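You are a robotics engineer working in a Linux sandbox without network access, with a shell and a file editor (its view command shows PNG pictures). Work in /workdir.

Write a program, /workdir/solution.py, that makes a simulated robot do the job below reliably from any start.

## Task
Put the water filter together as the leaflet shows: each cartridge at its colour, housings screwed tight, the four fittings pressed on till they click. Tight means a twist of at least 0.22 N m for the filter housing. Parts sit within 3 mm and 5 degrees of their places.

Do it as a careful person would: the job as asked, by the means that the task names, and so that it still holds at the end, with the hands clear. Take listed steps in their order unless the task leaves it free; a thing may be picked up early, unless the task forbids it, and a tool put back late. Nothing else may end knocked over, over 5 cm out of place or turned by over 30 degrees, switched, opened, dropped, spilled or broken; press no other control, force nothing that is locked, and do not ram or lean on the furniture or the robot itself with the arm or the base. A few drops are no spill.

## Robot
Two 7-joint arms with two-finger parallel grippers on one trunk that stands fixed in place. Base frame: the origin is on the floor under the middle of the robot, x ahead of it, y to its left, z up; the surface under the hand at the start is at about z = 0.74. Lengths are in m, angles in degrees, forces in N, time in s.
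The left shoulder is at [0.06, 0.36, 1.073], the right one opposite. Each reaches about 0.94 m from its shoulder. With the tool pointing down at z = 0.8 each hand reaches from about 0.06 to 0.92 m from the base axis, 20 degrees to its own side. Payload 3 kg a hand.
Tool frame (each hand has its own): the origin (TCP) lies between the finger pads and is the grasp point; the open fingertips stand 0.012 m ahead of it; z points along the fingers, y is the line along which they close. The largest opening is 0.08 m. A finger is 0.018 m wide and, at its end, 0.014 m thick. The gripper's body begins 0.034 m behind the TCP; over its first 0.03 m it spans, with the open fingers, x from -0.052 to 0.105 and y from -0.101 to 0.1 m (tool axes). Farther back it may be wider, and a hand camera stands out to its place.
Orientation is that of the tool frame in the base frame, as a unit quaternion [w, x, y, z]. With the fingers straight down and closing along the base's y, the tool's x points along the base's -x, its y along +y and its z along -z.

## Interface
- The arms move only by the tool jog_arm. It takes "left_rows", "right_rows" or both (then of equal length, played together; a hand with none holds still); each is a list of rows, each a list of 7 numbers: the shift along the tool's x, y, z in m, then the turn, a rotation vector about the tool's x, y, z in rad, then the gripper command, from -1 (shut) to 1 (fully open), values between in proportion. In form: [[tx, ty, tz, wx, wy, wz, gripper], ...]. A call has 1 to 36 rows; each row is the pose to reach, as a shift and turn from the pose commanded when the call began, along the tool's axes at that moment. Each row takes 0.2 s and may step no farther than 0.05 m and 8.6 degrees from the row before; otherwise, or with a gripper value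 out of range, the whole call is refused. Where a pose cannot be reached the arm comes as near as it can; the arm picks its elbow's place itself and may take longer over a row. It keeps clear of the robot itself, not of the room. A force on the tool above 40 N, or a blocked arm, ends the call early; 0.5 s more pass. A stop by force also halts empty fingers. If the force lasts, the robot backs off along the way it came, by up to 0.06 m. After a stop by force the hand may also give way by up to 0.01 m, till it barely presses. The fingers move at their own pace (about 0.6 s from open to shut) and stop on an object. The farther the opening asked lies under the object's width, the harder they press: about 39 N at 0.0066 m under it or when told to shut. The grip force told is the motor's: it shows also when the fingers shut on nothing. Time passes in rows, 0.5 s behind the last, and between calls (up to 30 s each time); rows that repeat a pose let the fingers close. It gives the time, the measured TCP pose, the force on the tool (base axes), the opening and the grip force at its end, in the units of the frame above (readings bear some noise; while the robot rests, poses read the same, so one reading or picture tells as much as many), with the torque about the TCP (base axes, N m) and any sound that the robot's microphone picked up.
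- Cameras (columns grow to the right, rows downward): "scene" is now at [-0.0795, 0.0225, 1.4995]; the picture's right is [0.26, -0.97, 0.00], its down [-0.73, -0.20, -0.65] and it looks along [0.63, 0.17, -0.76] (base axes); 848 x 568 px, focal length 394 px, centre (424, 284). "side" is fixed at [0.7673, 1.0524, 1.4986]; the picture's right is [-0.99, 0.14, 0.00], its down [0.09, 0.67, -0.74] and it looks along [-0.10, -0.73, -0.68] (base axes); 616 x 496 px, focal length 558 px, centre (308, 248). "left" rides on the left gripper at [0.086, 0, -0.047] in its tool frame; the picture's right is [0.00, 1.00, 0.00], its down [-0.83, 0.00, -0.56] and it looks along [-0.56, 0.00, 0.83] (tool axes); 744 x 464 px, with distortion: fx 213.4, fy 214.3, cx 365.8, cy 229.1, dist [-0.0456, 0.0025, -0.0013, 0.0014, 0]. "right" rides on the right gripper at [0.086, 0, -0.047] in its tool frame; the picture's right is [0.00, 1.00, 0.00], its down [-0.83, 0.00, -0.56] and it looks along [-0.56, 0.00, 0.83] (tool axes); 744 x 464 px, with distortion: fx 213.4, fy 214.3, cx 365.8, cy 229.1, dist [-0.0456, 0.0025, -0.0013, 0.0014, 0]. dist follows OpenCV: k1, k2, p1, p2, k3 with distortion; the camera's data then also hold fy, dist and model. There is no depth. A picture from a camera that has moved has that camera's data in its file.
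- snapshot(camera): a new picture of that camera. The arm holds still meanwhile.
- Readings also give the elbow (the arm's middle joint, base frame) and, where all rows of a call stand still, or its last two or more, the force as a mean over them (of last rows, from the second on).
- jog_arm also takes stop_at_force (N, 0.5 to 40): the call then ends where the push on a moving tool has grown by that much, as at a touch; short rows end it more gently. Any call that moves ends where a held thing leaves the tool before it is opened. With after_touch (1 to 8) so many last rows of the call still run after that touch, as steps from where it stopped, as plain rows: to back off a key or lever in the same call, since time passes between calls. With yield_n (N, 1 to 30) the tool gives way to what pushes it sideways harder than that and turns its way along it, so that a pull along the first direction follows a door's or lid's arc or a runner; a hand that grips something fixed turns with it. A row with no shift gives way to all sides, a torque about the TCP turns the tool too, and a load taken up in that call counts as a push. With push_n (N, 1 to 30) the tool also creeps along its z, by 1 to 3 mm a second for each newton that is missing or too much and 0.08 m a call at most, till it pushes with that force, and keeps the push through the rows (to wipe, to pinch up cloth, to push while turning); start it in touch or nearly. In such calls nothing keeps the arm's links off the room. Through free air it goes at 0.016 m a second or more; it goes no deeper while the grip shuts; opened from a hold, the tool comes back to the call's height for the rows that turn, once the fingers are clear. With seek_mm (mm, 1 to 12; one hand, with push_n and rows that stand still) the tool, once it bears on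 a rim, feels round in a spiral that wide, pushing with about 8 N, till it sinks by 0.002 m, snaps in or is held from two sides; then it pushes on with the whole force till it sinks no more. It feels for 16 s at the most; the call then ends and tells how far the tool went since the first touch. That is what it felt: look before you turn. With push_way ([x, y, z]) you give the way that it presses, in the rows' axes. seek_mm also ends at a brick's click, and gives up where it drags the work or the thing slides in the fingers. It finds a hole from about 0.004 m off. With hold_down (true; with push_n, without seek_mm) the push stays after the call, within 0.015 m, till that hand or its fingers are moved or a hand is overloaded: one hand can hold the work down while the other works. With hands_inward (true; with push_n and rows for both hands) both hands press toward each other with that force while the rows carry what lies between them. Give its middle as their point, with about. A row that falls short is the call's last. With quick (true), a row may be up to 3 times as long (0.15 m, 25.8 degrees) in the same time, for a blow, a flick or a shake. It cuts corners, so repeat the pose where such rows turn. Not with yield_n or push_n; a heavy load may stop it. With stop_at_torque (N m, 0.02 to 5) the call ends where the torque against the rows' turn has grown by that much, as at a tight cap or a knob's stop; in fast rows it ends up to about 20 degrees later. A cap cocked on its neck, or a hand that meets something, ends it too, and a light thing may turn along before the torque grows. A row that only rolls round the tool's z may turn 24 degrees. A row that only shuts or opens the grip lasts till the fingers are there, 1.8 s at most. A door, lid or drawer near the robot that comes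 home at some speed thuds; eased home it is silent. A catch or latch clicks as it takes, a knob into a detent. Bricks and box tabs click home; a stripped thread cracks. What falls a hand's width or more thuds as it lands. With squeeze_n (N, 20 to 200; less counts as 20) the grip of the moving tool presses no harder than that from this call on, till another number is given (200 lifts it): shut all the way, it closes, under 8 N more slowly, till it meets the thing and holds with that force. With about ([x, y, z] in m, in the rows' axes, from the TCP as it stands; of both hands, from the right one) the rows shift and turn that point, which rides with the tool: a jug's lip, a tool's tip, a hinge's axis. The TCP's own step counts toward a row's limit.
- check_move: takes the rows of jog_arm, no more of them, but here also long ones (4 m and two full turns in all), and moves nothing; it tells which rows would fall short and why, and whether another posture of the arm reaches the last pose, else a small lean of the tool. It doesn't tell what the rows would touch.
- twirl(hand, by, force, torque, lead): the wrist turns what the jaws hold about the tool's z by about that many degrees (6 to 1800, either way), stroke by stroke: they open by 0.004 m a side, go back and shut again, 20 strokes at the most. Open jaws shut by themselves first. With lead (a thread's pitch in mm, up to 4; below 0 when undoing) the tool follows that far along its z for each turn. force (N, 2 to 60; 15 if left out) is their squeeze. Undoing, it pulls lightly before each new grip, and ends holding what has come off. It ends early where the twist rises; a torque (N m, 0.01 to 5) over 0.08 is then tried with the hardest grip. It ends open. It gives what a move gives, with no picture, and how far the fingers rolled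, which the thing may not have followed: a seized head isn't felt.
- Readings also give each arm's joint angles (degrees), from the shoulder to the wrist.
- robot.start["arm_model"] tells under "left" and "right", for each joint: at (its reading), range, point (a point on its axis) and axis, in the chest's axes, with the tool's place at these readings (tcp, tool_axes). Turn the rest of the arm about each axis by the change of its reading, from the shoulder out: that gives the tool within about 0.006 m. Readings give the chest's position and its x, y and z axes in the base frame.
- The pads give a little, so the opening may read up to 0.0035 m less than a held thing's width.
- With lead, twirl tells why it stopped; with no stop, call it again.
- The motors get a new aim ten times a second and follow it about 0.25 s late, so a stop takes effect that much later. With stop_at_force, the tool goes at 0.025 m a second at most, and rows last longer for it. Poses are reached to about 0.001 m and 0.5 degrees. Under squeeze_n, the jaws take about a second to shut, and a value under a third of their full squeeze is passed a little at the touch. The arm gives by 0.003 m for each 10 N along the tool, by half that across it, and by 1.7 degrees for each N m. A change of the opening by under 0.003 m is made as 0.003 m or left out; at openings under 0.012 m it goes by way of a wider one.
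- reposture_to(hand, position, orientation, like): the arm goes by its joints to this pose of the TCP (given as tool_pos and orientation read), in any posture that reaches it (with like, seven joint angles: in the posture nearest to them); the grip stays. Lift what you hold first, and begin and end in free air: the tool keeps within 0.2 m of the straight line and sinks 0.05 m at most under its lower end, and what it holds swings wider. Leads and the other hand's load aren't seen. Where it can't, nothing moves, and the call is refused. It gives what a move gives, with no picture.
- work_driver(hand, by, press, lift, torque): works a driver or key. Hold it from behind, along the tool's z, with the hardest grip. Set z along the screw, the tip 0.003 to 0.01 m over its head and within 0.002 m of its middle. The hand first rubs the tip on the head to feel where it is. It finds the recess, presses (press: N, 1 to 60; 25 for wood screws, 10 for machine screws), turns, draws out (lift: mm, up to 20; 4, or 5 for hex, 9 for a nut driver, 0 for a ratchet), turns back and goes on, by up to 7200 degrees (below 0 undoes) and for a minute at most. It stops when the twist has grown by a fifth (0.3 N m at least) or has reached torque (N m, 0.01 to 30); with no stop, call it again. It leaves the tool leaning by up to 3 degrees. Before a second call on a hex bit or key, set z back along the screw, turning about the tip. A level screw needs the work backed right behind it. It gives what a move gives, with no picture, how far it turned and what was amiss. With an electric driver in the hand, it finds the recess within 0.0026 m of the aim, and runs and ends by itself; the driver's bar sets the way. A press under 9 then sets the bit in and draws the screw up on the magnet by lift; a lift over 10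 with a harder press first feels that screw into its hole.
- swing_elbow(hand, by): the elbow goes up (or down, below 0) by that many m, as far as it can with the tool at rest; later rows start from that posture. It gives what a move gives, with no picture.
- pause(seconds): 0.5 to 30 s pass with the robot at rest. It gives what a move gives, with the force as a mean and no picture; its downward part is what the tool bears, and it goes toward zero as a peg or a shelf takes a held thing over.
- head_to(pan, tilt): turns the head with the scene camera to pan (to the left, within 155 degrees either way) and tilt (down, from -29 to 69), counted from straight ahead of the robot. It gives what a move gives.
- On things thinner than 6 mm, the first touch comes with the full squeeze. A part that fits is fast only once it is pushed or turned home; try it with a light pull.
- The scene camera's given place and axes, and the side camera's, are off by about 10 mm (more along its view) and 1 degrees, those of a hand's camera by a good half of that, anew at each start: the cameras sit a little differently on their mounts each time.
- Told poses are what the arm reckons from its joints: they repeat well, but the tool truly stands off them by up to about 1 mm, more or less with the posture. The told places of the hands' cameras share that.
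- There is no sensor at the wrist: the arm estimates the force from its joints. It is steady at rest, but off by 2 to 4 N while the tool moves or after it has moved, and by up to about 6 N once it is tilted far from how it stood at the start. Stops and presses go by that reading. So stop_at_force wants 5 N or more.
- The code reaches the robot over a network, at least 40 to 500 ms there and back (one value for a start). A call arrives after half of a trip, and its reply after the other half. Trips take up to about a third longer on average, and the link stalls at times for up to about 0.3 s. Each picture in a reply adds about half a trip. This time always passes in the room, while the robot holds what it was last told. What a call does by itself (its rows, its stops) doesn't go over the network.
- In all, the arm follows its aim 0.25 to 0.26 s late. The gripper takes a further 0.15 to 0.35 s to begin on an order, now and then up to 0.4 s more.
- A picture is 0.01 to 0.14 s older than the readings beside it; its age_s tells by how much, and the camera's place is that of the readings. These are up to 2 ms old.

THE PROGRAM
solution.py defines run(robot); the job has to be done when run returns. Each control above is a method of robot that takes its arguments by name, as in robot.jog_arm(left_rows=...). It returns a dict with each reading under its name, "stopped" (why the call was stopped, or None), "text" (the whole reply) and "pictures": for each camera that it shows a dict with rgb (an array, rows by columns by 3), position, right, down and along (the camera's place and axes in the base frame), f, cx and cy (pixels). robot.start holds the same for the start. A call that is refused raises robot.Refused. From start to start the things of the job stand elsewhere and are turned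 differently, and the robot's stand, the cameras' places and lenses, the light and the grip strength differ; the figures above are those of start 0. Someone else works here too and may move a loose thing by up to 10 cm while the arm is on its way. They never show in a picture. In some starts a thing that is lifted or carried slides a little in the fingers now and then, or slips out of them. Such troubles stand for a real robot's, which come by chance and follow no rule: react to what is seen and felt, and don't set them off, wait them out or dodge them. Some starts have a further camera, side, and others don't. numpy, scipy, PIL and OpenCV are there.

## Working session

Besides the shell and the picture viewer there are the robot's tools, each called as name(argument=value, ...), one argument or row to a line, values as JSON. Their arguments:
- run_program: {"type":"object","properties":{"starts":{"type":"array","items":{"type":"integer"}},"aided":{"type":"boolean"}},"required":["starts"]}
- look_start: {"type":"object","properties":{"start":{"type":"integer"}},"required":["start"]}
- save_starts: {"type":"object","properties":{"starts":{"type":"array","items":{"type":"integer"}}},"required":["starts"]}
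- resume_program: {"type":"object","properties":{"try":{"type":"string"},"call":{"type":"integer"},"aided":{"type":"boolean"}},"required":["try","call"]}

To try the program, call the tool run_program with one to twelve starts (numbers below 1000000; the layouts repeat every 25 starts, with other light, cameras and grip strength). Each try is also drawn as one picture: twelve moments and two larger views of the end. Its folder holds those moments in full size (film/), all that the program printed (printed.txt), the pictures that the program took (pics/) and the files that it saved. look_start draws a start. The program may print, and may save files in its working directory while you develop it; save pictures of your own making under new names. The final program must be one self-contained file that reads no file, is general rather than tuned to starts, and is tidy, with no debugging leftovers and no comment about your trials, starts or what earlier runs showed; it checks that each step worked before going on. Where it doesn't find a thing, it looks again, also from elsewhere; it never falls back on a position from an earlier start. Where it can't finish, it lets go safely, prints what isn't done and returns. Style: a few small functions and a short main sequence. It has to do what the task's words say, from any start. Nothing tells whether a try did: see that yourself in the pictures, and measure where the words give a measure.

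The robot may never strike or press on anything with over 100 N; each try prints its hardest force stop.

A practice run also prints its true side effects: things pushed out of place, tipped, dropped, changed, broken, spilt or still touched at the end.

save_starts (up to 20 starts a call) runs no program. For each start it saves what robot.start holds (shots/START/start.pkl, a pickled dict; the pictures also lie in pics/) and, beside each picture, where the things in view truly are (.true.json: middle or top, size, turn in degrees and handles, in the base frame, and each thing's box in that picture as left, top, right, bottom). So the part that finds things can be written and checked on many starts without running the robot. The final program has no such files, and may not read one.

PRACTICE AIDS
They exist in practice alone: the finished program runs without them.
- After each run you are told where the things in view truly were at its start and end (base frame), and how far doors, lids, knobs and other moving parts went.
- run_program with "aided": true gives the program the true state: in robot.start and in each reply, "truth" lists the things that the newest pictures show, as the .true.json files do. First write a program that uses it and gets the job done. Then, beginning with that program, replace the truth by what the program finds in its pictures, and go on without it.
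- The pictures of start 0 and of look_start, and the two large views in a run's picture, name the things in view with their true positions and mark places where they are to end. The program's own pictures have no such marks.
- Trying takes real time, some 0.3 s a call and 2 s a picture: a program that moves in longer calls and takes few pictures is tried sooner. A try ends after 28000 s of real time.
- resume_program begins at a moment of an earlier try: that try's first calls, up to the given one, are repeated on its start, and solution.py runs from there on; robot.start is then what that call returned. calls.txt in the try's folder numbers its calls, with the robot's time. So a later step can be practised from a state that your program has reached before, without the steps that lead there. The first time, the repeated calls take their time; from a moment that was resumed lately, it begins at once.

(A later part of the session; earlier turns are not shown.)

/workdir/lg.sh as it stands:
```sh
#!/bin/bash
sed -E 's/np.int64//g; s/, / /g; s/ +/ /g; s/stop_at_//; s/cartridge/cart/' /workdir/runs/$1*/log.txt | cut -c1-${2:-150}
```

```bash
cd /workdir && cat > lf.sh <<'EOF'
#!/bin/bash
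# condensed log from a section on: lf.sh RUN PATTERN [width]
./lg.sh $1 ${3:-160} | awk -v p="$2" '$0~p{f=1} f' | awk '/ press 8/{if(s=="") s=$1" press8:"; s=s" "$NF; next} {if(s!=""){print s}; s=""; print} END{if(s!="")print s}' | grep -v 'MOVED.*board'
EOF
chmod +x lf.sh; ./lf.sh 032_start4 '===== stopper'
```

```text
 414 667 ===== stopper [0.158 0.0237 0 0]
 414 667 plan [0.0 25.0 0.0 0.0 0.027 0.016] pick [-10.0 25.0] False -120 1s
 417 672 sight stopper ok [0.7546 0.5870 0.7480 0 0 0] [0.53] err [-0.4 1.0 -0.5] tilt 0
 419 674 sight stopper ok [0.7556 0.5869 0.7480 0 0 0] [0.48] err [0.6 0.9 -0.5] tilt 0
 424 681 taken 0.0166 0.0166
 428 688 load ok ([0.41] 'err [-0.3 1.2 2.6] tilt 0') 0.0166 
 431 691 load ok ([0.37] 'err [-0.0 0.3 2.0] tilt 0') 0.0166 
 431 691 base ok [0.6308 0.2857 0.774 42.0297] [0.46] err [-0.1 0.1 0.0] yaw 0.0 tilt 0
433 press8: 3.6
 434 697 !! {'force': 33} the force on the tool changed by as much ['heard: snap'] [0.733 0.41 0.803] [-3.1 -0.6 4.8] 0.0166
 434 697 press 33 left 2.1
 440 706 base ok [0.6313 0.2858 0.774 42.1157] [0.46] err [0.3 0.1 0.0] yaw 0.1 tilt 0
 440 706 sight stopper ok [0.7311 0.4104 0.7740 42 0 0] [0.61] err [-0.9 1.4 -0.5] tilt 0
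 440 706 ===== elbow [0.158 -0.0223 0 90]
 440 706 plan [-90.0 15.0 0.006 0.0 0.031 0.028] pick [43.0 15.0] [0.7538 0.5867 0.7480 0 0 0] 0 23s
 443 734 sight elbow ok [0.7963 0.6246 0.7480 132 0 0] [0.3] err [-0.4 0.7 0.0] yaw -1.2 tilt 0
 445 736 sight elbow ok [0.7959 0.6245 0.7480 133 0 0] [0.37] err [-0.8 0.5 0.0] yaw -0.3 tilt 0
 450 744 taken 0.0281 0.0281
 455 752 load ok ([0.56] 'err [-0.3 0.3 -0.2] yaw -0.3 tilt 0') 0.0281 
457 press8: 0.1
 459 759 plan [90.0 20.0 0.006 0.0 0.031 0.028] pick [90.0 20.0] False 132 1s
 464 768 sight elbow NO [0.7538 0.5867 0.7480 0 0 0] [0.2] err [-0.7 0.7 0.0] yaw -1.0 tilt 0
 464 768 sight elbow NO [0.7558 0.5927 0.7480 -10 0 0] [0.25] err [1.3 5.8 0.0] yaw -11.0 tilt 0
 464 768 sight elbow NO [0.7558 0.5767 0.7480 40 0 0] [0.11] err [0.1 -5.7 0.0] yaw 39.0 tilt 0
 464 768 HUNT elbow
 468 774 sight elbow ok [0.7661 0.5832 0.7395 165 0 0] [0.47] err [0.8 -1.4 -8.5] yaw 164.3 tilt 0
 478 792 sight elbow ok [0.7545 0.5867 0.7475 0 0 0] [0.37 0.3 0.43] err [-0.0 0.7 -0.5] yaw -0.6 tilt 0
 478 792 found [0.7545 0.5867 0.7475 0 0 0] 7s
 478 792 plan [90.0 20.0 0.006 0.0 0.031 0.028] pick [-270.0 20.0] False 132 1s
 482 803 sight elbow NO [0.7545 0.5867 0.7475 0 0 0] [0.22] err [-0.0 0.7 -0.5] yaw -0.6 tilt 0
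 482 803 sight elbow NO [0.7545 0.5867 0.7475 0 0 0] [0.22] err [-0.0 0.7 -0.5] yaw -0.6 tilt 0
 482 803 HUNT elbow
 486 810 sight elbow ok [0.7656 0.5835 0.7395 162 0 0] [0.45] err [0.3 -0.8 -8.5] yaw 160.5 tilt 0
 496 827 sight elbow ok [0.7542 0.5866 0.7478 361 0 0] [0.37 0.31 0.44] err [-0.3 0.7 -0.2] yaw -0.4 tilt 0
 496 827 found [0.7542 0.5866 0.7478 361 0 0] 7s
 496 827 plan [90.0 20.0 0.006 0.0 0.031 0.028] pick [-269.0 20.0] False 132 1s
 500 838 sight elbow NO [0.7542 0.5866 0.7478 361 0 0] [0.24] err [-0.3 0.7 -0.2] yaw -0.4 tilt 0
 500 838 sight elbow NO [0.7542 0.5866 0.7478 371 0 0] [0.22] err [-0.4 1.6 -0.2] yaw 9.6 tilt 0
 500 838 HUNT elbow
 504 845 sight elbow ok [0.7650 0.5833 0.7395 162 0 0] [0.47] err [-0.2 -0.9 -8.5] yaw 160.9 tilt 0
 514 862 sight elbow ok [0.7544 0.5866 0.7477 1 0 0] [0.36 0.27 0.41] err [-0.1 0.7 -0.3] yaw -0.2 tilt 0
 514 862 found [0.7544 0.5866 0.7477 1 0 0] 7s
 514 862 plan [90.0 20.0 0.006 0.0 0.031 0.028] pick [-269.0 20.0] False 132 1s
 518 873 sight elbow ok [0.7544 0.5866 0.7477 1 0 0] [0.23] err [-0.1 0.7 -0.3] yaw 0.4 tilt 0
 520 875 sight elbow ok [0.7542 0.5871 0.7477 -0 0 0] [0.28] err [-0.3 1.1 -0.3] yaw -1.3 tilt 0
 525 882 taken 0.0281 0.0281
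 530 894 load ok ([0.22] 'err [-0.4 0.9 -1.0] yaw -0.1 tilt 1') 0.0281 
 533 897 load ok ([0.28] 'err [0.3 0.6 -1.0] yaw -0.1 tilt 1') 0.0281 
 533 897 base ok [0.6306 0.2854 0.774 42.189] [0.35] err [-0.3 -0.3 0.0] yaw 0.2 tilt 0
535 press8: 0.9
 536 904 !! {'force': 33} the force on the tool changed by as much ['heard: snap'] [0.76 0.38 0.804] [-2.6 0.5 5.3] 0.0281
 536 904 press 33 left -0.7
 542 912 base ok [0.6312 0.2857 0.774 42.1284] [0.52] err [0.2 0.0 0.0] yaw 0.1 tilt 0
 542 912 sight elbow ok [0.7633 0.3755 0.7740 133 0 0] [0.44] err [0.6 0.5 0.0] yaw -0.4 tilt 0
 542 912 ===== knob [-0.162 0.0238 0 0]
 542 912 plan [0.0 -10.0 0.0 0.0 0.018 0.024] pick [-30.0 -10.0] False -110 1s
 545 916 sight knob ok [0.7184 0.5534 0.7480 0 0 0] [0.77] err [0.4 0.4 -0.5] tilt 0
 547 917 sight knob ok [0.7181 0.5535 0.7480 0 0 0] [0.88] err [0.1 0.5 -0.5] tilt 0
 552 925 taken 0.0234 0.0234
 557 934 load ok ([0.28] 'err [0.4 0.7 2.1] tilt 1') 0.0234 
 557 934 base ok [0.6311 0.2863 0.774 42.1946] [0.73] err [0.1 0.6 0.0] yaw 0.2 tilt 0
 560 937 load ok ([0.32] 'err [-0.0 0.0 2.5] tilt 1') 0.0234 
 560 937 base ok [0.6314 0.2864 0.774 42.1185] [0.67] err [0.4 0.7 0.0] yaw 0.1 tilt 0
562 press8: 3.5
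 563 943 !! {'force': 33} the force on the tool changed by as much ['heard: snap'] [0.495 0.196 0.794] [-3.7 2.7 4.5] 0.0234
 563 943 press 33 left 2.1
 569 950 base ok [0.6305 0.2863 0.774 42.0167] [0.66] err [-0.5 0.7 0.0] yaw 0.0 tilt 0
 569 950 sight knob NO [0.4942 0.1956 0.7740 42 0 0] [0.27] err [0.2 0.6 -0.5] tilt 0
 569 950 ===== spout [-0.162 -0.022 0 90]
 579 966 sight spout ok [0.8317 0.6671 0.7535 132 -0 -1] [0.17 0.11 0.19] err [-5.2 -1.3 7.3] yaw -0.3 tilt 6
 579 966 plan [-90.0 10.0 0.018 0.0 0.088 0.047] pick [42.0 10.0] False 132 0s
 582 970 sight spout ok [0.8349 0.6675 0.7535 133 -0 -1] [0.26] err [-2.1 -1.1 7.3] yaw 0.8 tilt 6
 584 971 sight spout ok [0.8372 0.6699 0.7535 141 -0 -1] [0.19] err [-1.4 -0.5 7.2] yaw 9.1 tilt 6
 589 979 taken 0.045 0.045
 594 989 load ok ([0.08] 'err [-2.3 -0.3 5.5] yaw 14.1 tilt 3') 0.0446 
 594 989 base ok [0.631 0.2865 0.774 42.0458] [0.5] err [-0.0 0.9 0.0] yaw 0.0 tilt 0
 597 992 load ok ([0.07] 'err [-1.9 -0.7 5.9] yaw 14.1 tilt 3') 0.0446 
 597 992 base ok [0.6307 0.2859 0.774 41.9548] [0.57] err [-0.3 0.2 0.0] yaw -0.0 tilt 0
599 press8: 17.4 17.6 17.2 17.0 17.2
 612 1008 !! {} the held thing left the tool; the comman [] [0.513 0.176 0.882] [-0.3 0.5 0.3] 0.0184
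 612 1008 TROUBLE <run_path>.Trouble: stopped in row 2 (left hand): the held thing left 
 614 1011 HUNT spout
 617 1016 MOVED spout [0.515 0.217 0.766] -163.0 94 from [0.516 0.175 0.85]
```

```bash
cd /workdir && ./lf.sh 032_start0 '===== spout' | head -70; echo ------7; ./lf.sh 032_start7 '===== stopper' | head -24
```

```text
1360 2396 ===== spout [-0.162 -0.022 0 90]
1370 2414 sight spout ok [0.8659 0.6337 0.7443 127 -3 3] [0.2 0.3 0.17] err [-2.8 0.9 -2.1] yaw 1.8 tilt 6
1370 2414 plan [90.0 -30.0 0.018 0.0 0.088 0.047] pick [-143.0 -25.0] False 131 1s
1374 2424 sight spout ok [0.8690 0.6355 0.7443 131 -3 3] [0.2] err [-0.7 1.8 -2.0] yaw 6.4 tilt 6
1376 2426 sight spout ok [0.8647 0.6331 0.7443 127 -3 3] [0.31] err [-4.1 0.2 -2.1] yaw 2.3 tilt 6
1381 2436 taken 0.0461 0.0459
1384 2446 !! {} the held thing left the tool; the comman [] [0.453 0.264 0.852] [-3.8 -2.9 -1.1] 0.0283
1384 2446 TROUBLE <run_path>.Trouble: stopped in row 11 (left hand): the held thing left
1386 2449 HUNT spout
1389 2454 MOVED spout [0.383 0.268 0.748] 27.0 94 from [0.856 0.651 0.801]
1389 2454 sight spout ok [0.4411 0.2687 0.7495 113 31 -85] [0.32] err [1.7 -2.3 0.5] yaw 176.3 tilt 94
1399 2501 sight spout ok [0.4398 0.2712 0.7482 103 35 -88] [0.44 0.49 0.46] err [0.6 -1.5 -2.0] yaw 165.9 tilt 94
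1399 2501 found [0.4398 0.2712 0.7482 103 35 -88] 83s
1399 2501 TROUBLE <run_path>.Trouble: the hand finds no room
1401 2535 HUNT spout
1404 2540 sight spout ok [0.4415 0.2690 0.7495 110 31 -85] [0.37] err [2.1 -2.0 1.5] yaw 172.8 tilt 94
1414 2586 sight spout ok [0.4413 0.2684 0.7461 101 30 -88] [0.45 0.42 0.45] err [1.9 -1.6 -2.1] yaw 163.9 tilt 94
1414 2586 found [0.4413 0.2684 0.7461 101 30 -88] 89s
1414 2586 plan [90.0 90.0 0.018 -0.01 0.085 0.047] pick [-161.0 -3.0] [0.4037 0.1584 0.7495 150 78 -45] 150 30s
1418 2625 sight spout ok [0.4413 0.2679 0.7461 101 30 -88] [0.37] err [1.9 -2.1 -2.0] yaw 163.7 tilt 94
1420 2628 sight spout ok [0.4405 0.2681 0.7461 101 30 -88] [0.37] err [1.1 -1.9 -2.0] yaw 163.5 tilt 94
1425 2638 taken 0.0455 0.0455
1429 2644 load ok ([0.15] 'err [2.9 -0.7 -5.1] yaw 148.9 tilt 91') 0.0455 
1431 press8: -7.2
1433 2652 plan [90.0 50.0 0.018 -0.01 0.085 0.047] pick [-120.0 -40.0] [0.7731 0.5635 0.7443 -120 0 0] -120 29s
1437 2686 sight spout ok [0.4025 0.1589 0.7495 162 78 -45] [0.4] err [2.6 -0.8 -2.0] yaw -176.6 tilt 94
1439 2688 sight spout ok [0.4016 0.1580 0.7495 166 78 -45] [0.3] err [1.9 -1.9 -3.2] yaw -172.5 tilt 94
1444 2698 taken 0.0452 0.0452
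1449 2710 MOVED inlet elbow [0.778 0.569 0.767] -115.0 2 from [0.776 0.564 0.766]
1449 2710 load ok ([0.08] 'err [-0.5 2.4 1.5] yaw 0.1 tilt 2') 0.0452 
1451 press8: 26.6
1454 2717 !! {'force': 8} the held thing left the tool; the comman [] [0.754 0.553 0.829] [-0.8 -0.7 -3.3] 0.0
1454 2717 TROUBLE <run_path>.Trouble: stopped in row 5 (left hand): the held thing left 
1456 2720 HUNT spout
1460 2726 MOVED spout [0.815 0.475 0.748] -110.0 94 from [0.765 0.546 0.825]
1460 2726 sight spout ok [0.8119 0.5318 0.7494 335 87 -22] [0.48] err [-0.4 0.5 -1.6] yaw 175.3 tilt 94
1470 2773 sight spout ok [0.8126 0.5317 0.7491 336 88 -22] [0.48 0.46 0.54] err [0.4 0.4 -2.8] yaw 176.3 tilt 94
1470 2773 found [0.8126 0.5317 0.7491 336 88 -22] 76s
1470 2773 plan [-90.0 90.0 0.018 0.01 0.085 0.047] pick [-104.0 -1.0] [0.3792 0.1726 0.7494 330 78 -45] 330 28s
1473 2805 sight spout ok [0.8120 0.5294 0.7491 332 88 -22] [0.46] err [-0.4 -1.8 -3.9] yaw 172.2 tilt 94
1475 2807 sight spout ok [0.8112 0.5293 0.7491 333 88 -22] [0.4] err [-1.1 -1.9 -3.6] yaw 173.2 tilt 94
1480 2817 taken 0.0452 0.0452
1485 2829 load ok ([0.26] 'err [-1.5 -2.8 -0.3] yaw -160.8 tilt 92') 0.0452 
1487 press8: -2.3
1489 2837 plan [-90.0 50.0 0.018 0.01 0.085 0.047] pick [-120.0 -40.0] False 131 0s
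1493 2842 sight spout ok [0.3818 0.1742 0.7494 342 78 -45] [0.42] err [-0.2 -0.6 5.0] yaw -162.6 tilt 94
1495 2844 sight spout ok [0.3813 0.1746 0.7494 347 78 -45] [0.42] err [-1.1 -0.0 6.2] yaw -158.2 tilt 94
1500 2854 taken 0.0454 0.0454
1506 2869 load ok ([0.21] 'err [-0.3 -1.1 0.6] yaw -0.6 tilt 3') 0.0452 
1509 2872 load ok ([0.18] 'err [0.7 -0.6 0.3] yaw -0.0 tilt 3') 0.0452 
1509 2872 FIND BASE
1512 2879 base SHIFTED [0.6518 0.283 0.774 41.1716] [0.12] err [-0.2 0.3 0.0] yaw 0.2 tilt 0
1516 2888 load ok ([0.17] 'err [-0.2 -1.4 0.0] yaw -4.7 tilt 4') 0.0452 
1516 2888 base ok [0.6512 0.2819 0.774 41.2308] [0.25] err [-0.8 -0.7 0.0] yaw 0.2 tilt 0
1519 press8: 14.2 12.0 11.5 10.8 9.7 11.3 11.7 12.3 11.5 12.1 11.2 10.2 12.2 11.2 11.8 11.8 11.0 11.3 10.9 12.8 12.3 11.5 12.6 12.9 12.5 10.2 9.7 9.0 10.8 10.6 12.9
1640 3042 TROUBLE <run_path>.Trouble: it does not go in
1642 3047 !! {} the held thing left the tool; the comman [] [0.485 0.152 0.848] [-1.6 -1.1 -2.0] 0.0295
1644 3050 HUNT spout
1647 3056 MOVED spout [0.553 0.131 0.748] -7.0 94 from [0.535 0.176 0.856]
------7
 396 732 ===== stopper [0.158 0.0237 0 0]
 396 732 plan [0.0 25.0 0.0 0.0 0.027 0.016] pick [-10.0 25.0] False -120 1s
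 399 738 sight stopper ok [0.7007 0.5456 0.7480 0 0 0] [0.47] err [-0.3 -0.4 -0.5] tilt 0
 401 740 sight stopper ok [0.7013 0.5456 0.7480 0 0 0] [0.5] err [0.3 -0.4 -0.5] tilt 0
 405 748 TROUBLE <run_path>.Trouble: the grip missed
 407 751 HUNT stopper
 411 756 sight stopper ok [0.7056 0.5438 0.7392 0 0 0] [0.69] err [3.6 -2.2 -9.3] tilt 0
 420 772 sight stopper ok [0.7020 0.5455 0.7462 0 0 0] [0.53 0.58 0.53] err [-0.0 -0.5 -2.3] tilt 0
 420 772 found [0.7020 0.5455 0.7462 0 0 0] 3s
 420 772 plan [0.0 25.0 0.0 0.0 0.027 0.016] pick [-10.0 25.0] False -120 1s
 423 781 sight stopper ok [0.7034 0.5453 0.7462 0 0 0] [0.54] err [1.4 -0.7 -2.3] tilt 0
 425 783 sight stopper ok [0.7054 0.5447 0.7462 0 0 0] [0.58] err [3.4 -1.3 -2.3] tilt 0
 429 790 TROUBLE <run_path>.Trouble: the grip missed
 431 794 HUNT stopper
 435 798 sight stopper ok [0.7054 0.5436 0.7392 0 0 0] [0.69] err [3.4 -2.4 -9.3] tilt 0
 444 815 sight stopper ok [0.7045 0.5453 0.7468 0 -1 -6] [0.57 0.56 0.57] err [1.1 -0.3 -1.8] tilt 0
 444 815 found [0.7045 0.5453 0.7468 0 -1 -6] 3s
 444 815 plan [0.0 25.0 0.0 0.0 0.027 0.016] pick [87.0 24.0] False -120 1s
 448 827 sight stopper ok [0.7054 0.5459 0.7468 0 -1 -6] [0.35] err [2.0 0.2 -1.8] tilt 0
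 450 829 sight stopper NO [0.7054 0.5459 0.7468 0 -1 -6] [0.25] err [2.0 0.2 -1.8] tilt 0
 450 829 sight stopper ok [0.7041 0.5478 0.7468 0 -1 -6] [0.3] err [0.7 2.1 -1.8] tilt 0
 454 836 TROUBLE <run_path>.Trouble: the grip missed
 456 839 HUNT stopper
 460 847 sight stopper ok [0.7072 0.5437 0.7392 0 0 0] [0.67] err [3.2 -2.3 -9.3] tilt 0
```

```bash
cd /workdir && ./lf.sh 032_start14 '===== housing' | grep -v 'load ok\|base ok' | head -150
```

```text
 199 304 ===== housing [-0.088 0 0.004 0]
 199 304 plan [0.0 0.0 0.0 0.0 0.079 0.054] pick [-70.0 0.0] False -60 0s
 202 308 sight housing ok [0.3856 0.1752 0.7400 0 0 0] [0.29] err [-0.4 0.2 0.0] tilt 0
 202 308 sight housing ok [0.4890 0.0242 0.7400 0 0 0] [0.35] err [-1.0 1.2 0.0] tilt 0
 202 308 sight housing ok [0.3743 0.0633 0.7400 0 0 0] [0.34] err [-0.7 1.3 0.0] tilt 0
 204 310 sight housing ok [0.3857 0.1751 0.7400 0 0 0] [0.44] err [-0.3 0.1 0.0] tilt 0
 209 318 taken 0.055 0.055
220 press8: 10.4
 251 392 stroke 116.0 z 0.8692 True 0.08
 255 402 stroke 94.4 z 0.8684 False -0.06
 259 407 stroke 2.0 z 0.8703 False -0.29
 261 410 turned 907.6917065957714
 264 413 sight housing ok [0.6215 0.2346 0.7780 43 0 0] [0.42] err [-0.5 -0.4 0.0] tilt 0
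 264 413 ===== housing [0.088 0 0.004 0]
 264 413 plan [0.0 0.0 0.0 0.0 0.079 0.054] pick [-70.0 0.0] False -50 0s
 267 418 sight housing ok [0.3744 0.0627 0.7400 0 0 0] [0.32] err [-0.6 0.7 0.0] tilt 0
 267 418 sight housing ok [0.4889 0.0238 0.7400 0 0 0] [0.34] err [-1.1 0.8 0.0] tilt 0
 269 419 sight housing ok [0.3748 0.0629 0.7400 0 0 0] [0.47] err [-0.2 0.9 0.0] tilt 0
 274 427 taken 0.0544 0.0544
286 press8: 10.6
 317 504 stroke 116.0 z 0.8650 True 0.14
 321 515 stroke 94.7 z 0.8690 False 0.0
 325 520 stroke 0.5 z 0.8698 False -0.34
 327 523 turned 906.6916444189665
 330 526 sight housing ok [0.7495 0.3557 0.7780 43 0 0] [0.36] err [-0.5 -0.3 0.0] tilt 0
 330 526 ===== housing [0.0 0 0.004 0]
 330 526 plan [0.0 10.0 0.0 0.0 0.083 0.054] pick [-60.0 10.0] False 0 0s
 333 531 sight housing ok [0.4897 0.0231 0.7400 0 0 0] [0.34] err [-0.3 0.1 0.0] tilt 0
 335 533 sight housing ok [0.4899 0.0228 0.7400 0 0 0] [0.51] err [-0.1 -0.2 0.0] tilt 0
 340 541 taken 0.0542 0.0542
 345 549 load SLID ([0.27] 'err [-0.5 -1.0 0.2] tilt 0') 0.0542 [0.6185 0.3685 0.7753 -0 0 3]err [4.4 -0.7 -4.8] tilt 0
352 press8: 6.1
 383 619 stroke 115.8 z 0.8689 True 0.18
 388 632 stroke 116.0 z 0.8696 True 0.19
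 393 644 stroke 116.0 z 0.8697 True 0.15
 398 656 stroke 116.0 z 0.8698 True 0.1
 403 670 stroke 116.0 z 0.8697 True 0.25
 408 684 stroke 116.2 z 0.8683 True 0.13
 413 697 stroke 116.0 z 0.8692 True 0.15
 418 708 stroke 116.0 z 0.8689 True 0.17
 423 721 stroke 115.6 z 0.8685 True 0.27
 428 733 stroke 116.1 z 0.8695 True 0.36
 428 733 TROUBLE <run_path>.Trouble: it does not come tight
 430 736 HUNT housing
 433 740 MOVED filter housing [0.686 0.296 0.833] -95.0 0 from [0.75 0.356 0.832]
 433 740 sight housing ok [0.6868 0.2941 0.7747 0 0 0] [0.42] err [0.8 -1.9 -4.3] tilt 0
 442 753 sight housing ok [0.6859 0.2958 0.7780 0 0 0] [0.38 0.29 0.32] err [-0.1 -0.2 -1.0] tilt 0
 442 753 found [0.6859 0.2958 0.7780 0 0 0] 2s
 442 753 plan [0.0 0.0 0.0 0.0 0.079 0.054] pick [-90.0 0.0] False -90 0s
 445 757 sight housing ok [0.6859 0.2956 0.7780 0 0 0] [0.3] err [-0.1 -0.4 -1.0] tilt 0
 447 758 sight housing ok [0.6858 0.2960 0.7780 0 0 0] [0.42] err [-0.2 0.0 -1.0] tilt 0
 452 766 !! {} the force on the tool passed its limit a [] [0.685 0.296 0.865] [1.7 -0.8 0.5] 0.0545
 452 766 TROUBLE <run_path>.Trouble: stopped in row 3 (left hand): the force on the too
455 press8: 8.5
 457 774 HUNT housing
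 460 777 MOVED filter housing [0.685 0.296 0.842] -99.0 0 from [0.686 0.296 0.833]
 460 777 sight housing ok [0.6891 0.2907 0.7747 0 0 0] [0.3] err [4.1 -5.3 -13.3] tilt 0
 469 791 sight housing ok [0.6863 0.2960 0.7881 0 0 0] [0.33 0.29 0.34] err [-0.7 -0.0 -0.9] tilt 0
 469 791 found [0.6863 0.2960 0.7881 0 0 0] 2s
 469 791 plan [0.0 0.0 0.0 0.0 0.079 0.054] pick [-90.0 0.0] False -90 0s
 472 795 MOVED carbon cart [0.692 0.294 0.821] -135.0 8 from [0.686 0.296 0.819]
 472 795 sight housing NO [0.6863 0.2960 0.7881 0 0 0] [0.1] err [-3.7 2.0 8.1] tilt 4
 472 795 sight housing NO [0.6888 0.2985 0.7881 0 0 0] [0.18] err [-1.2 4.5 8.1] tilt 4
 472 795 HUNT housing
 475 798 sight housing ok [0.6946 0.2892 0.7747 0 0 0] [0.3] err [4.6 -4.8 -5.3] tilt 4
 484 812 sight housing ok [0.6873 0.2953 0.7803 0 0 0] [0.25 0.18 0.13] err [-2.7 1.3 0.3] tilt 4
 484 812 found [0.6873 0.2953 0.7803 0 0 0] 2s
 484 812 plan [0.0 0.0 0.0 0.0 0.079 0.054] pick [-90.0 0.0] False -90 0s
 487 816 sight housing ok [0.6921 0.2933 0.7803 0 0 0] [0.27] err [2.1 -1.7 0.3] tilt 4
 489 817 sight housing ok [0.6922 0.2940 0.7803 0 0 0] [0.32] err [2.2 -1.0 0.3] tilt 4
 494 826 taken 0.0548 0.054
 502 836 load SLID ([0.24] 'err [-0.1 -1.4 -1.9] tilt 1') 0.0541 [0.6871 0.2983 0.8810 -90 1 -0]err [0.9 -0.4 0.0] tilt 1
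 507 843 !! {'force': 8} the held thing left the tool; the comman [] [0.685 0.296 0.862] [0.8 -0.2 1.5] 0.0
 507 843 TROUBLE <run_path>.Trouble: stopped in row 6 (left hand): the held thing left 
 509 846 HUNT housing
 512 849 MOVED filter base [0.692 0.25 0.765] -139.0 0 from [0.683 0.292 0.765]
 512 849 MOVED housing seal [0.695 0.252 0.776] -176.0 0 from [0.687 0.295 0.776]
 512 849 MOVED sediment cart [0.762 0.311 0.819] -141.0 1 from [0.751 0.356 0.819]
 512 849 MOVED housing seal [0.763 0.31 0.776] 176.0 0 from [0.751 0.356 0.776]
 512 849 MOVED carbon cart [0.694 0.252 0.82] -140.0 2 from [0.692 0.294 0.821]
 512 849 MOVED housing seal [0.629 0.195 0.776] 175.0 0 from [0.623 0.234 0.776]
 512 849 MOVED mineral cart [0.629 0.197 0.819] 160.0 2 from [0.623 0.235 0.819]
 512 849 MOVED filter housing [0.695 0.253 0.843] 76.0 0 from [0.69 0.294 0.834]
 512 849 MOVED filter housing [0.628 0.195 0.832] 64.0 0 from [0.622 0.235 0.832]
 512 849 MOVED filter housing [0.762 0.31 0.832] 67.0 0 from [0.75 0.356 0.832]
 512 849 sight housing ok [0.6988 0.2448 0.7747 0 0 0] [0.3] err [3.8 -8.2 -14.3] tilt 0
 522 864 sight housing ok [0.6947 0.2525 0.7883 0 0 0] [0.39 0.32 0.36] err [-0.3 -0.5 -0.7] tilt 0
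 522 864 found [0.6947 0.2525 0.7883 0 0 0] 3s
 522 864 plan [0.0 10.0 0.0 0.0 0.083 0.054] pick [-40.0 10.0] False 0 0s
 525 870 sight housing ok [0.6947 0.2524 0.7883 0 0 0] [0.37] err [-0.3 -0.6 -0.7] tilt 0
 527 871 sight housing ok [0.6941 0.2527 0.7883 0 0 0] [0.43] err [-0.9 -0.3 -0.7] tilt 0
 532 879 taken 0.0545 0.0545
 536 885 FIND BASE
 544 898 base SHIFTED [0.6929 0.2528 0.774 40.8076] [0.22] err [-2.2 0.2 0.0] yaw -0.2 tilt 0
551 press8: 10.0
 582 971 stroke 115.8 z 0.8684 True 0.14
 587 983 stroke 115.2 z 0.8676 True 0.72
 591 990 stroke 2.8 z 0.8698 False -0.22
 598 1000 turned 929.112592954462
 602 1004 MOVED filter base [0.665 0.255 0.765] -139.0 0 from [0.692 0.25 0.765]
 602 1004 MOVED housing seal [0.668 0.257 0.776] -176.0 0 from [0.695 0.252 0.776]
 602 1004 MOVED sediment cart [0.736 0.316 0.819] -141.0 1 from [0.762 0.311 0.819]
 602 1004 MOVED housing seal [0.736 0.315 0.776] 176.0 0 from [0.763 0.31 0.776]
 602 1004 MOVED carbon cart [0.667 0.257 0.82] -140.0 2 from [0.694 0.252 0.82]
 602 1004 MOVED housing seal [0.602 0.2 0.776] 175.0 0 from [0.629 0.195 0.776]
 602 1004 MOVED mineral cart [0.602 0.201 0.819] 160.0 2 from [0.629 0.197 0.819]
 602 1004 sight housing ok [0.6676 0.2571 0.7780 41 0 0] [0.39] err [-0.4 0.1 0.0] tilt 0
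 602 1004 ===== stopper [0.158 0.0237 0 0]
 602 1004 plan [0.0 25.0 0.0 0.0 0.027 0.016] pick [-10.0 25.0] False -120 1s
 605 1009 sight stopper ok [0.7536 0.5778 0.7480 0 0 0] [0.45] err [-1.4 -0.2 -0.5] tilt 0
 607 1010 sight stopper ok [0.7548 0.5779 0.7480 0 0 0] [0.47] err [-0.2 -0.1 -0.5] tilt 0
 612 1017 taken 0.0167 0.0167
621 press8: 13.4 14.7 14.7 14.0 13.0 3.1
 637 1052 !! {'force': 33} the force on the tool changed by as much ['heard: snap'] [0.772 0.379 0.803] [1.3 0.7 3.2] 0.0167
 637 1052 press 33 left 1.6
 643 1060 sight stopper ok [0.7704 0.3791 0.7740 41 0 0] [0.5] err [-1.6 1.1 -0.5] tilt 0
 643 1060 ===== elbow [0.158 -0.0223 0 90]
 643 1060 plan [-90.0 20.0 0.006 0.0 0.031 0.028] pick [43.0 20.0] [0.7531 0.5784 0.7480 170 0 0] 170 22s
 646 1087 sight elbow ok [0.7954 0.6155 0.7480 131 0 0] [0.26] err [-1.2 -0.3 0.0] yaw -2.1 tilt 0
 648 1088 sight elbow ok [0.7956 0.6164 0.7480 133 0 0] [0.39] err [-1.1 0.4 0.0] yaw -0.4 tilt 0
 653 1096 taken 0.0281 0.0281
659 press8: 0.3
 661 1106 plan [90.0 20.0 0.006 0.0 0.031 0.028] pick [-100.0 20.0] False 131 22s
 666 1137 sight elbow ok [0.7537 0.5791 0.7480 173 0 0] [0.37] err [0.3 -0.2 0.0] yaw 3.3 tilt 0
 668 1138 sight elbow ok [0.7540 0.5783 0.7480 172 0 0] [0.48] err [0.6 -0.9 0.0] yaw 1.7 tilt 0
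 673 1147 taken 0.0282 0.0282
682 press8: 1.2
 683 1162 !! {'force': 33} the force on the tool changed by as much ['heard: snap'] [0.8 0.347 0.803] [-2.7 1.1 3.5] 0.0282
 683 1162 press 33 left -2.3
 689 1172 sight elbow ok [0.8021 0.3440 0.7740 129 0 0] [0.42] err [-1.4 0.3 0.0] yaw 0.4 tilt 0
 689 1172 ===== knob [-0.162 0.0238 0 0]
 689 1172 plan [0.0 0.0 0.0 0.0 0.018 0.024] pick [-30.0 0.0] False -20 1s
 692 1176 sight knob ok [0.7175 0.5449 0.7480 0 0 0] [0.75] err [0.5 -0.1 -0.5] tilt 0
 694 1177 sight knob ok [0.7172 0.5450 0.7480 0 0 0] [0.86] err [0.2 0.0 -0.5] tilt 0
 699 1185 taken 0.0236 0.0235
 703 1192 FIND BASE
 706 1198 base SHIFTED [0.6682 0.2573 0.774 40.5132] [0.06] err [-0.9 -0.2 0.0] yaw -0.5 tilt 0
712 press8: 11.3 1.1
 716 1216 !! {'force': 33} the force on the tool changed by as much ['heard: snap'] [0.529 0.171 0.792] [0.5 2.1 3.2] 0.0235
 716 1216 press 33 left 0.0
 722 1222 sight knob NO [0.5291 0.1707 0.7740 41 0 0] [0.29] err [-0.9 -0.3 -0.5] tilt 0
 722 1222 ===== spout [-0.162 -0.022 0 90]
 732 1238 sight spout ok [0.8366 0.6553 0.7511 129 -4 -3] [0.35 0.24 0.32] err [-2.0 -1.3 3.5] yaw -2.8 tilt 6
 732 1238 plan [180.0 20.0 0.014 0.0 0.098 0.01] pick [-51.0 25.0] False 131 1s
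 735 1244 sight spout ok [0.8364 0.6567 0.7511 128 -4 -3] [0.25] err [-1.8 0.3 3.5] yaw -4.4 tilt 6
 737 1246 sight spout ok [0.8371 0.6563 0.7511 127 -4 -3] [0.27] err [-0.8 0.1 3.5] yaw -5.5 tilt 6
 743 1257 taken 0.0102 0.0102
753 press8: 15.5 4.0
 757 1281 !! {'force': 33} the force on the tool changed by as much ['heard: snap'] [0.55 0.146 0.87] [-0.3 2.2 3.0] 0.0108
 757 1281 press 33 left -3.6
```

```bash
cd /workdir && ./lf.sh 032_start21 '===== stopper' 150 | grep -v 'base ok' | head -60; echo ---- 7; ./lf.sh 032_start7 '===== elbow' 150 | grep -v 'base ok' | head -16;  ./lf.sh 032_start7 '===== spout' 150 | grep -v 'base ok' | head -24
```

```text
 405 820 ===== stopper [0.158 0.0237 0 0]
 405 820 plan [0.0 25.0 0.0 0.0 0.027 0.016] pick [-20.0 25.0] False -120 1s
 408 826 sight stopper ok [0.7340 0.5327 0.7480 0 0 0] [0.48] err [-1.0 -0.3 -0.5] tilt 0
 410 828 sight stopper ok [0.7353 0.5326 0.7480 0 0 0] [0.48] err [0.3 -0.4 -0.5] tilt 0
 415 838 taken 0.0165 0.0165
 419 845 load ok ([0.23] 'err [2.5 5.3 -1.3] tilt 6') 0.0165 
 419 845 FIND BASE
 423 856 base SHIFTED [0.6571 0.2738 0.774 39.8259] [0.1] err [0.0 0.2 0.0] yaw -0.2 tilt 0
 427 867 load ok ([0.28] 'err [3.3 4.8 -1.5] tilt 6') 0.0165 
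429 press8: 12.6 12.5 12.9 12.7 12.2 12.5 12.4 12.6 12.4 12.4 12.2 12.3 12.4 12.5 12.5 12.2 12.0 12.4 12.3 12.3 12.2 12.1 12.4 12.1 11.9 12.0 11.8 12.0 12.0 11.8 11.9
 520 1014 TROUBLE <run_path>.Trouble: it does not go in
524 press8: 0.7
 526 1028 plan [0.0 25.0 0.0 0.0 0.027 0.016] pick [-12.0 25.0] False -120 1s
 528 1031 MOVED inlet elbow [0.78 0.566 0.766] -123.0 0 from [0.777 0.569 0.766]
 528 1031 sight stopper ok [0.7398 0.5306 0.7485 -20 -0 -0] [0.48] err [-1.3 0.6 0.0] tilt 0
 530 1033 sight stopper ok [0.7408 0.5305 0.7485 -20 -0 -0] [0.45] err [-0.3 0.6 0.0] tilt 0
 535 1043 taken 0.0165 0.0165
 539 1051 load ok ([0.48] 'err [0.2 1.3 2.0] tilt 1') 0.0165 
 539 1051 FIND BASE
 543 1062 base SHIFTED [0.6572 0.2737 0.774 39.789] [0.13] err [0.1 0.2 0.0] yaw -0.2 tilt 0
 547 1072 load ok ([0.44] 'err [0.2 1.7 0.9] tilt 1') 0.0165 
549 press8: 14.2 14.3 15.2 12.9 2.9
 562 1099 !! {'force': 33} the force on the tool changed by as much ['heard: snap'] [0.765 0.395 0.803] [-0.3 -1.2 4.6] 0.0167
 562 1099 press 33 left 2.0
 568 1109 sight stopper ok [0.7618 0.3940 0.7740 40 0 0] [0.6] err [-2.2 1.0 -0.5] tilt 0
 568 1109 ===== elbow [0.158 -0.0223 0 90]
 568 1109 plan [-90.0 20.0 0.006 0.0 0.031 0.028] pick [33.0 20.0] [0.7323 0.5341 0.7480 160 0 0] 160 23s
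 571 1138 sight elbow NO [0.7783 0.5643 0.7480 123 0 0] [0.04] err [-6.7 2.9 0.0] yaw -23.8 tilt 0
 571 1138 sight elbow ok [0.7866 0.5630 0.7480 145 0 0] [0.25] err [0.0 0.1 0.0] yaw -1.7 tilt 0
 571 1138 plan [-90.0 20.0 0.006 0.0 0.031 0.028] pick [55.0 20.0] [0.7553 0.5178 0.7480 -60 0 0] -60 24s
 575 1168 sight elbow ok [0.7866 0.5632 0.7480 146 0 0] [0.28] err [0.0 0.3 0.0] yaw -1.1 tilt 0
 577 1170 sight elbow ok [0.7862 0.5631 0.7480 148 0 0] [0.39] err [-0.4 0.0 0.0] yaw 0.6 tilt 0
 582 1180 taken 0.0279 0.0279
 587 1192 load ok ([0.3] 'err [1.3 0.1 0.1] yaw 0.1 tilt 0') 0.0279 
589 press8: -0.0
 591 1200 plan [90.0 20.0 0.006 0.0 0.031 0.028] pick [30.0 20.0] False 130 1s
 596 1211 sight elbow NO [0.7553 0.5178 0.7480 -60 0 0] [-0.0] err [-5.0 10.0 13.0] yaw -4.0 tilt 70
 596 1211 sight elbow NO [0.7513 0.5058 0.7480 -60 0 0] [0.2] err [-9.0 -2.0 13.0] yaw -4.0 tilt 70
 596 1211 HUNT elbow
 600 1218 sight elbow ok [0.7628 0.5004 0.7395 124 0 0] [0.4] err [-3.3 2.0 4.5] yaw 179.6 tilt 70
 609 1238 sight elbow ok [0.7680 0.4972 0.7304 133 0 0] [0.43 0.41 0.27] err [1.2 -1.8 -4.6] yaw -170.6 tilt 70
 609 1238 found [0.7680 0.4972 0.7304 133 0 0] 7s
 609 1238 plan [180.0 -5.0 0.002 0.0 0.031 0.018] pick [-47.0 -5.0] [0.7567 0.5167 0.7480 -100 0 0] -100 23s
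 612 1269 sight elbow ok [0.7678 0.4971 0.7304 132 0 0] [0.51] err [1.1 -1.8 -4.6] yaw -172.1 tilt 70
 614 1271 sight elbow ok [0.7690 0.4957 0.7304 131 0 0] [0.41] err [2.4 -3.1 -4.6] yaw -173.4 tilt 70
 619 1281 taken 0.0167 0.0167
 624 1290 load ok ([0.54] 'err [0.1 4.6 -5.1] yaw -178.1 tilt 70') 0.0167 
626 press8: -4.6
 628 1299 plan [90.0 20.0 0.006 0.0 0.031 0.028] pick [-10.0 20.0] False 130 1s
 632 1307 sight elbow NO [0.7567 0.5167 0.7480 -100 0 0] [0.01] err [4.8 13.3 12.0] yaw -168.0 tilt 36
 632 1307 sight elbow NO [0.7367 0.5107 0.7480 -90 0 0] [0.21] err [-14.3 7.2 12.0] yaw -158.0 tilt 36
 632 1307 sight elbow NO [0.7507 0.5027 0.7480 -140 0 0] [0.05] err [-4.5 1.1 12.0] yaw 152.0 tilt 36
 632 1307 HUNT elbow
 636 1313 sight elbow ok [0.7485 0.5097 0.7395 247 0 0] [0.3] err [-4.6 6.6 3.5] yaw 179.2 tilt 36
 645 1333 sight elbow ok [0.7244 0.5099 0.7547 418 48 76] [0.25 0.28 0.32] err [-8.4 7.0 0.8] yaw -10.0 tilt 36
 645 1333 found [0.7244 0.5099 0.7547 418 48 76] 6s
 645 1333 TROUBLE <run_path>.Trouble: the hand finds no room
 647 1367 HUNT elbow
 650 1372 sight elbow ok [0.7505 0.4910 0.7395 99 0 0] [0.28] err [-1.3 -1.6 3.5] yaw 30.8 tilt 36
 660 1392 sight elbow ok [0.7539 0.4896 0.7349 68 -18 -11] [0.38 0.41 0.47] err [1.6 2.1 -3.5] yaw -0.1 tilt 36
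---- 7
 577 1061 ===== elbow [0.158 -0.0223 0 90]
 577 1061 plan [-90.0 15.0 0.006 0.0 0.031 0.028] pick [43.0 15.0] [0.6996 0.5465 0.7480 0 0 0] 0 21s
 581 1087 sight elbow NO [0.7399 0.5839 0.7480 133 0 0] [0.21] err [-1.8 -2.1 0.0] yaw -5.2 tilt 0
 581 1087 sight elbow NO [0.7419 0.5859 0.7480 133 0 0] [0.23] err [0.2 -0.1 0.0] yaw -5.2 tilt 0
 581 1087 HUNT elbow
 585 1093 sight elbow ok [0.7366 0.5898 0.7395 338 0 0] [0.35] err [3.7 -2.3 -8.5] yaw -160.3 tilt 0
 594 1111 sight elbow ok [0.7420 0.5864 0.7473 138 0 0] [0.24 0.33 0.23] err [-0.0 0.1 -0.7] yaw -0.3 tilt 0
 594 1111 found [0.7420 0.5864 0.7473 138 0 0] 6s
 594 1111 plan [-90.0 15.0 0.006 0.0 0.031 0.028] pick [48.0 15.0] [0.7050 0.5457 0.7473 0 0 0] 0 23s
 597 1140 sight elbow ok [0.7425 0.5866 0.7473 136 0 0] [0.23] err [0.5 0.4 -0.7] yaw -1.8 tilt 0
 599 1142 sight elbow ok [0.7425 0.5866 0.7473 137 0 0] [0.25] err [0.4 0.4 -0.7] yaw -0.8 tilt 0
 604 1151 taken 0.028 0.028
 609 1160 MOVED tap knob [0.685 0.498 0.758] -122.0 0 from [0.678 0.504 0.758]
 609 1160 MOVED drain stopper [0.713 0.54 0.762] -131.0 0 from [0.707 0.546 0.762]
 609 1160 load ok ([0.44] 'err [-0.3 -0.3 -1.1] yaw -0.2 tilt 0') 0.028 
611 press8: 26.6 23.7 13.1 13.0 12.6 12.6 12.6 12.7 13.0 13.0 12.6 10.9 8.2 8.8 12.7 11.5 7.0 8.0 8.4 8.9 9.1 9.1 9.2 8.4 7.9 7.1 7.2 7.4 7.5 7.9 8.1
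 943 1932 ===== spout [-0.162 -0.022 0 90]
 953 1951 sight spout NO [0.7815 0.6268 0.7480 136 0 0] [0.05 0.25 0.1] err [5.6 -6.8 2.0] yaw -6.8 tilt 6
 953 1951 plan [180.0 0.0 0.014 0.0 0.098 0.01] pick [-44.0 0.0] False 129 1s
 956 1957 sight spout ok [0.7809 0.6261 0.7480 136 0 0] [0.22] err [5.0 -7.5 2.0] yaw -6.6 tilt 6
 958 1959 sight spout ok [0.7841 0.6266 0.7480 142 0 0] [0.16] err [7.2 -8.1 2.0] yaw -1.5 tilt 6
 963 1968 taken 0.0101 0.0101
 968 1977 load ok ([0.28] 'err [6.2 -9.4 2.2] yaw 0.6 tilt 6') 0.0101 
 971 1982 load ok ([0.27] 'err [6.2 -8.6 2.0] yaw 0.4 tilt 6') 0.0101 
973 press8: 13.4 13.2 13.1 13.1 13.0 13.0 12.8 12.9 13.0 13.0 12.9 12.6 12.7 12.7 12.6 12.9 12.5 12.3 12.4 12.3 12.6 12.4 12.4 12.3 12.2 12.2 12.0 11.9 -1.4
1058 2109 press 33 left -10.1
1059 2112 press 33 left -10.0
1064 2121 press 33 left -3.7
1066 2126 press 33 left -3.8
1071 2136 press 33 left -3.4
1073 2141 press 33 left -4.1
1076 2145 TROUBLE <run_path>.Trouble: it does not click
1078 2148 HUNT spout
1081 2152 MOVED spout [0.511 0.217 0.811] -135.0 34 from [0.529 0.195 0.854]
1081 2152 sight spout ok [0.5204 0.1935 0.7570 131 0 0] [0.26] err [-1.5 -11.1 0.0] yaw -3.6 tilt 34
1091 2198 sight spout NO [0.5025 0.2179 0.7460 136 0 0] [0.29 0.06 0.08] err [-20.4 12.3 -11.0] yaw 1.0 tilt 34
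1091 2198 sight spout NO [0.5242 0.2188 0.7460 168 0 0] [0.16 0.04 0.0] err [-3.0 5.2 -11.0] yaw 33.0 tilt 34
1091 2198 sight spout NO [0.4867 0.2256 0.7400 344 0 0] [0.14 0.07 0.06] err [-8.5 4.1 -17.0] yaw -151.0 tilt 34
1091 2198 sight spout NO [0.5163 0.2352 0.7520 328 0 0] [0.1 0.24 0.06] err [19.3 9.5 -5.0] yaw -167.0 tilt 34
1091 2198 sight spout NO [0.5064 0.1980 0.7400 56 0 0] [0.14 0.05 -0.08] err [4.6 -5.4 -17.0] yaw -79.0 tilt 34
```

```bash
cd /workdir && ./lf.sh 032_start9 '===== green' 150 | head -22; echo ...; ./lf.sh 032_start9 '===== stopper' 150 | head -12; echo ...; ./lf.sh 032_start9 '===== elbow' 150 | head -24;  echo ...; ./lf.sh 032_start9 '===== spout' 150 | head -14; ls runs/032_start7/pics | sed -n '60,70p'
```

```text
 158 268 ===== green cart [-0.088 0 0 0]
 158 268 plan [0.0 20.0 0.0 0.0 0.074 0.038] pick [10.0 20.0] False -60 1s
 161 273 sight green cart ok [0.9000 0.4655 0.7400 0 0 0] [0.57] err [1.0 0.5 0.0] tilt 0
 161 273 sight black cart ok [0.9311 0.5600 0.7400 0 0 0] [0.54] err [1.1 1.0 0.0] tilt 0
 163 274 sight green cart ok [0.9004 0.4656 0.7400 0 0 0] [0.62] err [1.4 0.6 0.0] tilt 0
 168 283 taken 0.0372 0.0372
 173 291 load ok ([0.65] 'err [1.6 -0.9 0.1] tilt 0') 0.0372 
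 173 291 FIND BASE
 184 317 TROUBLE <run_path>.Trouble: the base is not in sight
189 press8: 0.1
 191 334 plan [0.0 20.0 0.0 0.0 0.074 0.038] pick [9.0 20.0] False -60 1s
 193 336 sight green cart ok [0.9007 0.4653 0.7400 10 -0 0] [0.58] err [1.8 0.5 -0.0] tilt 0
 193 336 sight black cart ok [0.9314 0.5600 0.7400 0 0 0] [0.54] err [1.4 1.0 0.0] tilt 0
 195 337 sight green cart ok [0.9009 0.4655 0.7400 10 -0 0] [0.63] err [2.0 0.6 -0.0] tilt 0
 200 346 taken 0.0372 0.0372
 205 355 load ok ([0.68] 'err [1.2 -1.2 0.2] tilt 0') 0.0372 
 205 355 FIND BASE
 212 370 base SHIFTED [0.7019 0.2796 0.774 46.8417] [0.14] err [0.2 0.6 0.0] yaw -0.2 tilt 0
 215 377 load ok ([0.62] 'err [1.9 -1.2 0.0] tilt 1') 0.0372 
 215 377 base ok [0.703 0.2792 0.774 46.8226] [0.61] err [1.2 0.2 0.0] yaw -0.2 tilt 0
 217 383 press 32 left -0.2
 223 390 base ok [0.7029 0.2795 0.774 46.7633] [0.37] err [1.2 -0.4 0.0] yaw -0.2 tilt 0
...
 450 803 ===== stopper [0.158 0.0237 0 0]
 450 803 plan [0.0 25.0 0.0 0.0 0.027 0.016] pick [-10.0 25.0] False -110 1s
 453 808 sight stopper ok [0.7711 0.5689 0.7480 0 0 0] [0.46] err [0.1 0.9 -0.5] tilt 0
 455 810 sight stopper ok [0.7730 0.5685 0.7480 0 0 0] [0.4] err [2.0 0.5 -0.5] tilt 0
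 459 817 TROUBLE <run_path>.Trouble: the grip missed
 461 820 HUNT stopper
 465 824 sight stopper ok [0.9642 0.7596 0.7846 336 37 82] [0.33] err [205.5 186.1 22.6] tilt 0
 475 841 sight stopper ok [0.9646 0.7619 0.7773 0 4 106] [0.31 0.33 0.0] err [206.5 193.4 11.5] tilt 0
 475 841 found [0.9646 0.7619 0.7773 0 4 106] 3s
 475 841 TROUBLE <run_path>.Trouble: the hand finds no room
 477 851 HUNT stopper
 480 855 sight stopper ok [0.7773 0.5643 0.7392 0 0 0] [0.44] err [6.3 -3.7 -9.3] tilt 0
...
 614 1083 ===== elbow [0.158 -0.0223 0 90]
 614 1083 plan [-90.0 15.0 0.006 0.0 0.031 0.028] pick [41.0 15.0] [0.7699 0.5693 0.7480 170 0 0] 170 21s
 618 1108 sight elbow ok [0.8135 0.6046 0.7480 130 0 0] [0.31] err [0.9 0.8 0.0] yaw -2.9 tilt 0
 620 1109 sight elbow ok [0.8135 0.6047 0.7480 131 0 0] [0.36] err [0.9 0.8 0.0] yaw -1.8 tilt 0
 625 1118 taken 0.0282 0.0282
 629 1122 MOVED spout [0.837 0.654 0.8] -137.0 6 from [0.843 0.66 0.801]
 629 1122 MOVED tap knob [0.73 0.526 0.758] -137.0 0 from [0.734 0.534 0.758]
 629 1122 MOVED drain stopper [0.767 0.56 0.762] -133.0 0 from [0.771 0.568 0.762]
 629 1122 load ok ([0.3] 'err [0.5 0.7 -0.3] yaw -1.1 tilt 0') 0.0282 
631 press8: 26.5 23.8 12.5 12.4 12.4 12.5 12.8 12.9 13.0 11.9 -0.6
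 663 1169 plan [90.0 20.0 0.006 0.0 0.031 0.028] pick [-100.0 20.0] False 137 1s
 668 1178 MOVED spout [0.833 0.649 0.8] -137.0 6 from [0.837 0.654 0.8]
 668 1178 MOVED tap knob [0.727 0.52 0.758] -137.0 0 from [0.73 0.526 0.758]
 668 1178 MOVED drain stopper [0.764 0.553 0.762] -129.0 0 from [0.767 0.56 0.762]
 668 1178 sight elbow NO [0.7699 0.5693 0.7480 170 0 0] [-0.0] err [32.5 -64.8 18.0] yaw -144.0 tilt 90
 668 1178 sight elbow ok [0.7464 0.6355 0.7480 132 0 0] [0.29] err [10.7 4.6 18.0] yaw 178.1 tilt 90
 668 1178 plan [-90.0 0.0 0.006 0.0 0.031 0.028] pick [42.0 0.0] [0.7721 0.5684 0.7480 170 0 0] 170 22s
 673 1209 sight elbow NO [0.7464 0.6355 0.7480 132 0 0] [-0.01] err [10.7 4.6 18.0] yaw 178.1 tilt 90
 673 1209 sight elbow ok [0.7296 0.6270 0.7480 114 0 0] [0.34] err [-4.6 -3.0 18.0] yaw 159.7 tilt 90
 673 1209 plan [-90.0 0.0 0.006 0.0 0.031 0.028] pick [24.0 0.0] [0.7721 0.5684 0.7480 170 0 0] 170 22s
 677 1236 sight elbow ok [0.7267 0.6287 0.7480 115 0 0] [0.35] err [-7.6 -1.3 18.0] yaw 161.0 tilt 90
 679 1237 sight elbow NO [0.7267 0.6287 0.7480 115 0 0] [0.13] err [-7.6 -1.3 18.0] yaw 161.0 tilt 90
 679 1237 sight elbow ok [0.7188 0.6259 0.7480 129 0 0] [0.24] err [-16.6 -4.8 18.0] yaw 174.5 tilt 90
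 679 1237 plan [90.0 20.0 0.006 0.0 0.031 0.028] pick [-141.0 20.0] False 137 1s
...
 824 1679 ===== spout [-0.162 -0.022 0 90]
 834 1696 sight spout NO [0.8528 0.6467 0.7480 131 0 0] [-0.0 0.07 -0.02] err [9.0 10.3 2.0] yaw -2.5 tilt 6
 834 1696 plan [90.0 -15.0 0.018 0.0 0.088 0.047] pick [-139.0 -15.0] False 137 1s
 838 1705 sight spout NO [0.8528 0.6467 0.7480 131 0 0] [0.05] err [9.0 10.3 2.0] yaw -2.5 tilt 6
 838 1705 sight spout ok [0.8437 0.6384 0.7480 132 0 0] [0.22] err [-0.4 1.7 2.0] yaw -0.7 tilt 6
 848 1723 sight spout NO [0.8437 0.6384 0.7480 132 0 0] [0.02 0.19 0.05] err [-0.4 1.7 2.0] yaw -0.7 tilt 6
 848 1723 plan [90.0 -15.0 0.018 0.0 0.088 0.047] pick [-138.0 -15.0] False 137 1s
 852 1733 sight spout ok [0.8428 0.6366 0.7480 127 0 0] [0.27] err [-0.1 0.8 2.0] yaw -6.0 tilt 6
 854 1734 sight spout ok [0.8410 0.6353 0.7480 124 0 0] [0.21] err [-1.3 0.0 2.0] yaw -8.9 tilt 6
 859 1743 taken 0.0456 0.0456
 864 1753 MOVED drain stopper [0.752 0.549 0.762] 160.0 0 from [0.764 0.553 0.762]
 864 1753 load ok ([0.13] 'err [-2.0 -0.7 0.9] yaw -9.8 tilt 4') 0.0453 
 864 1753 base ok [0.6765 0.283 0.774 46.8925] [0.61] err [0.7 0.1 0.0] yaw -0.1 tilt 0
 867 1757 load ok ([0.15] 'err [-1.1 -1.1 1.3] yaw -9.3 tilt 4') 0.0453 
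1039_left.png
107_left.json
107_left.png
109_left.json
109_left.png
1150_left.json
1150_left.png
1153_left.json
1153_left.png
1157_left.json
1157_left.png
```

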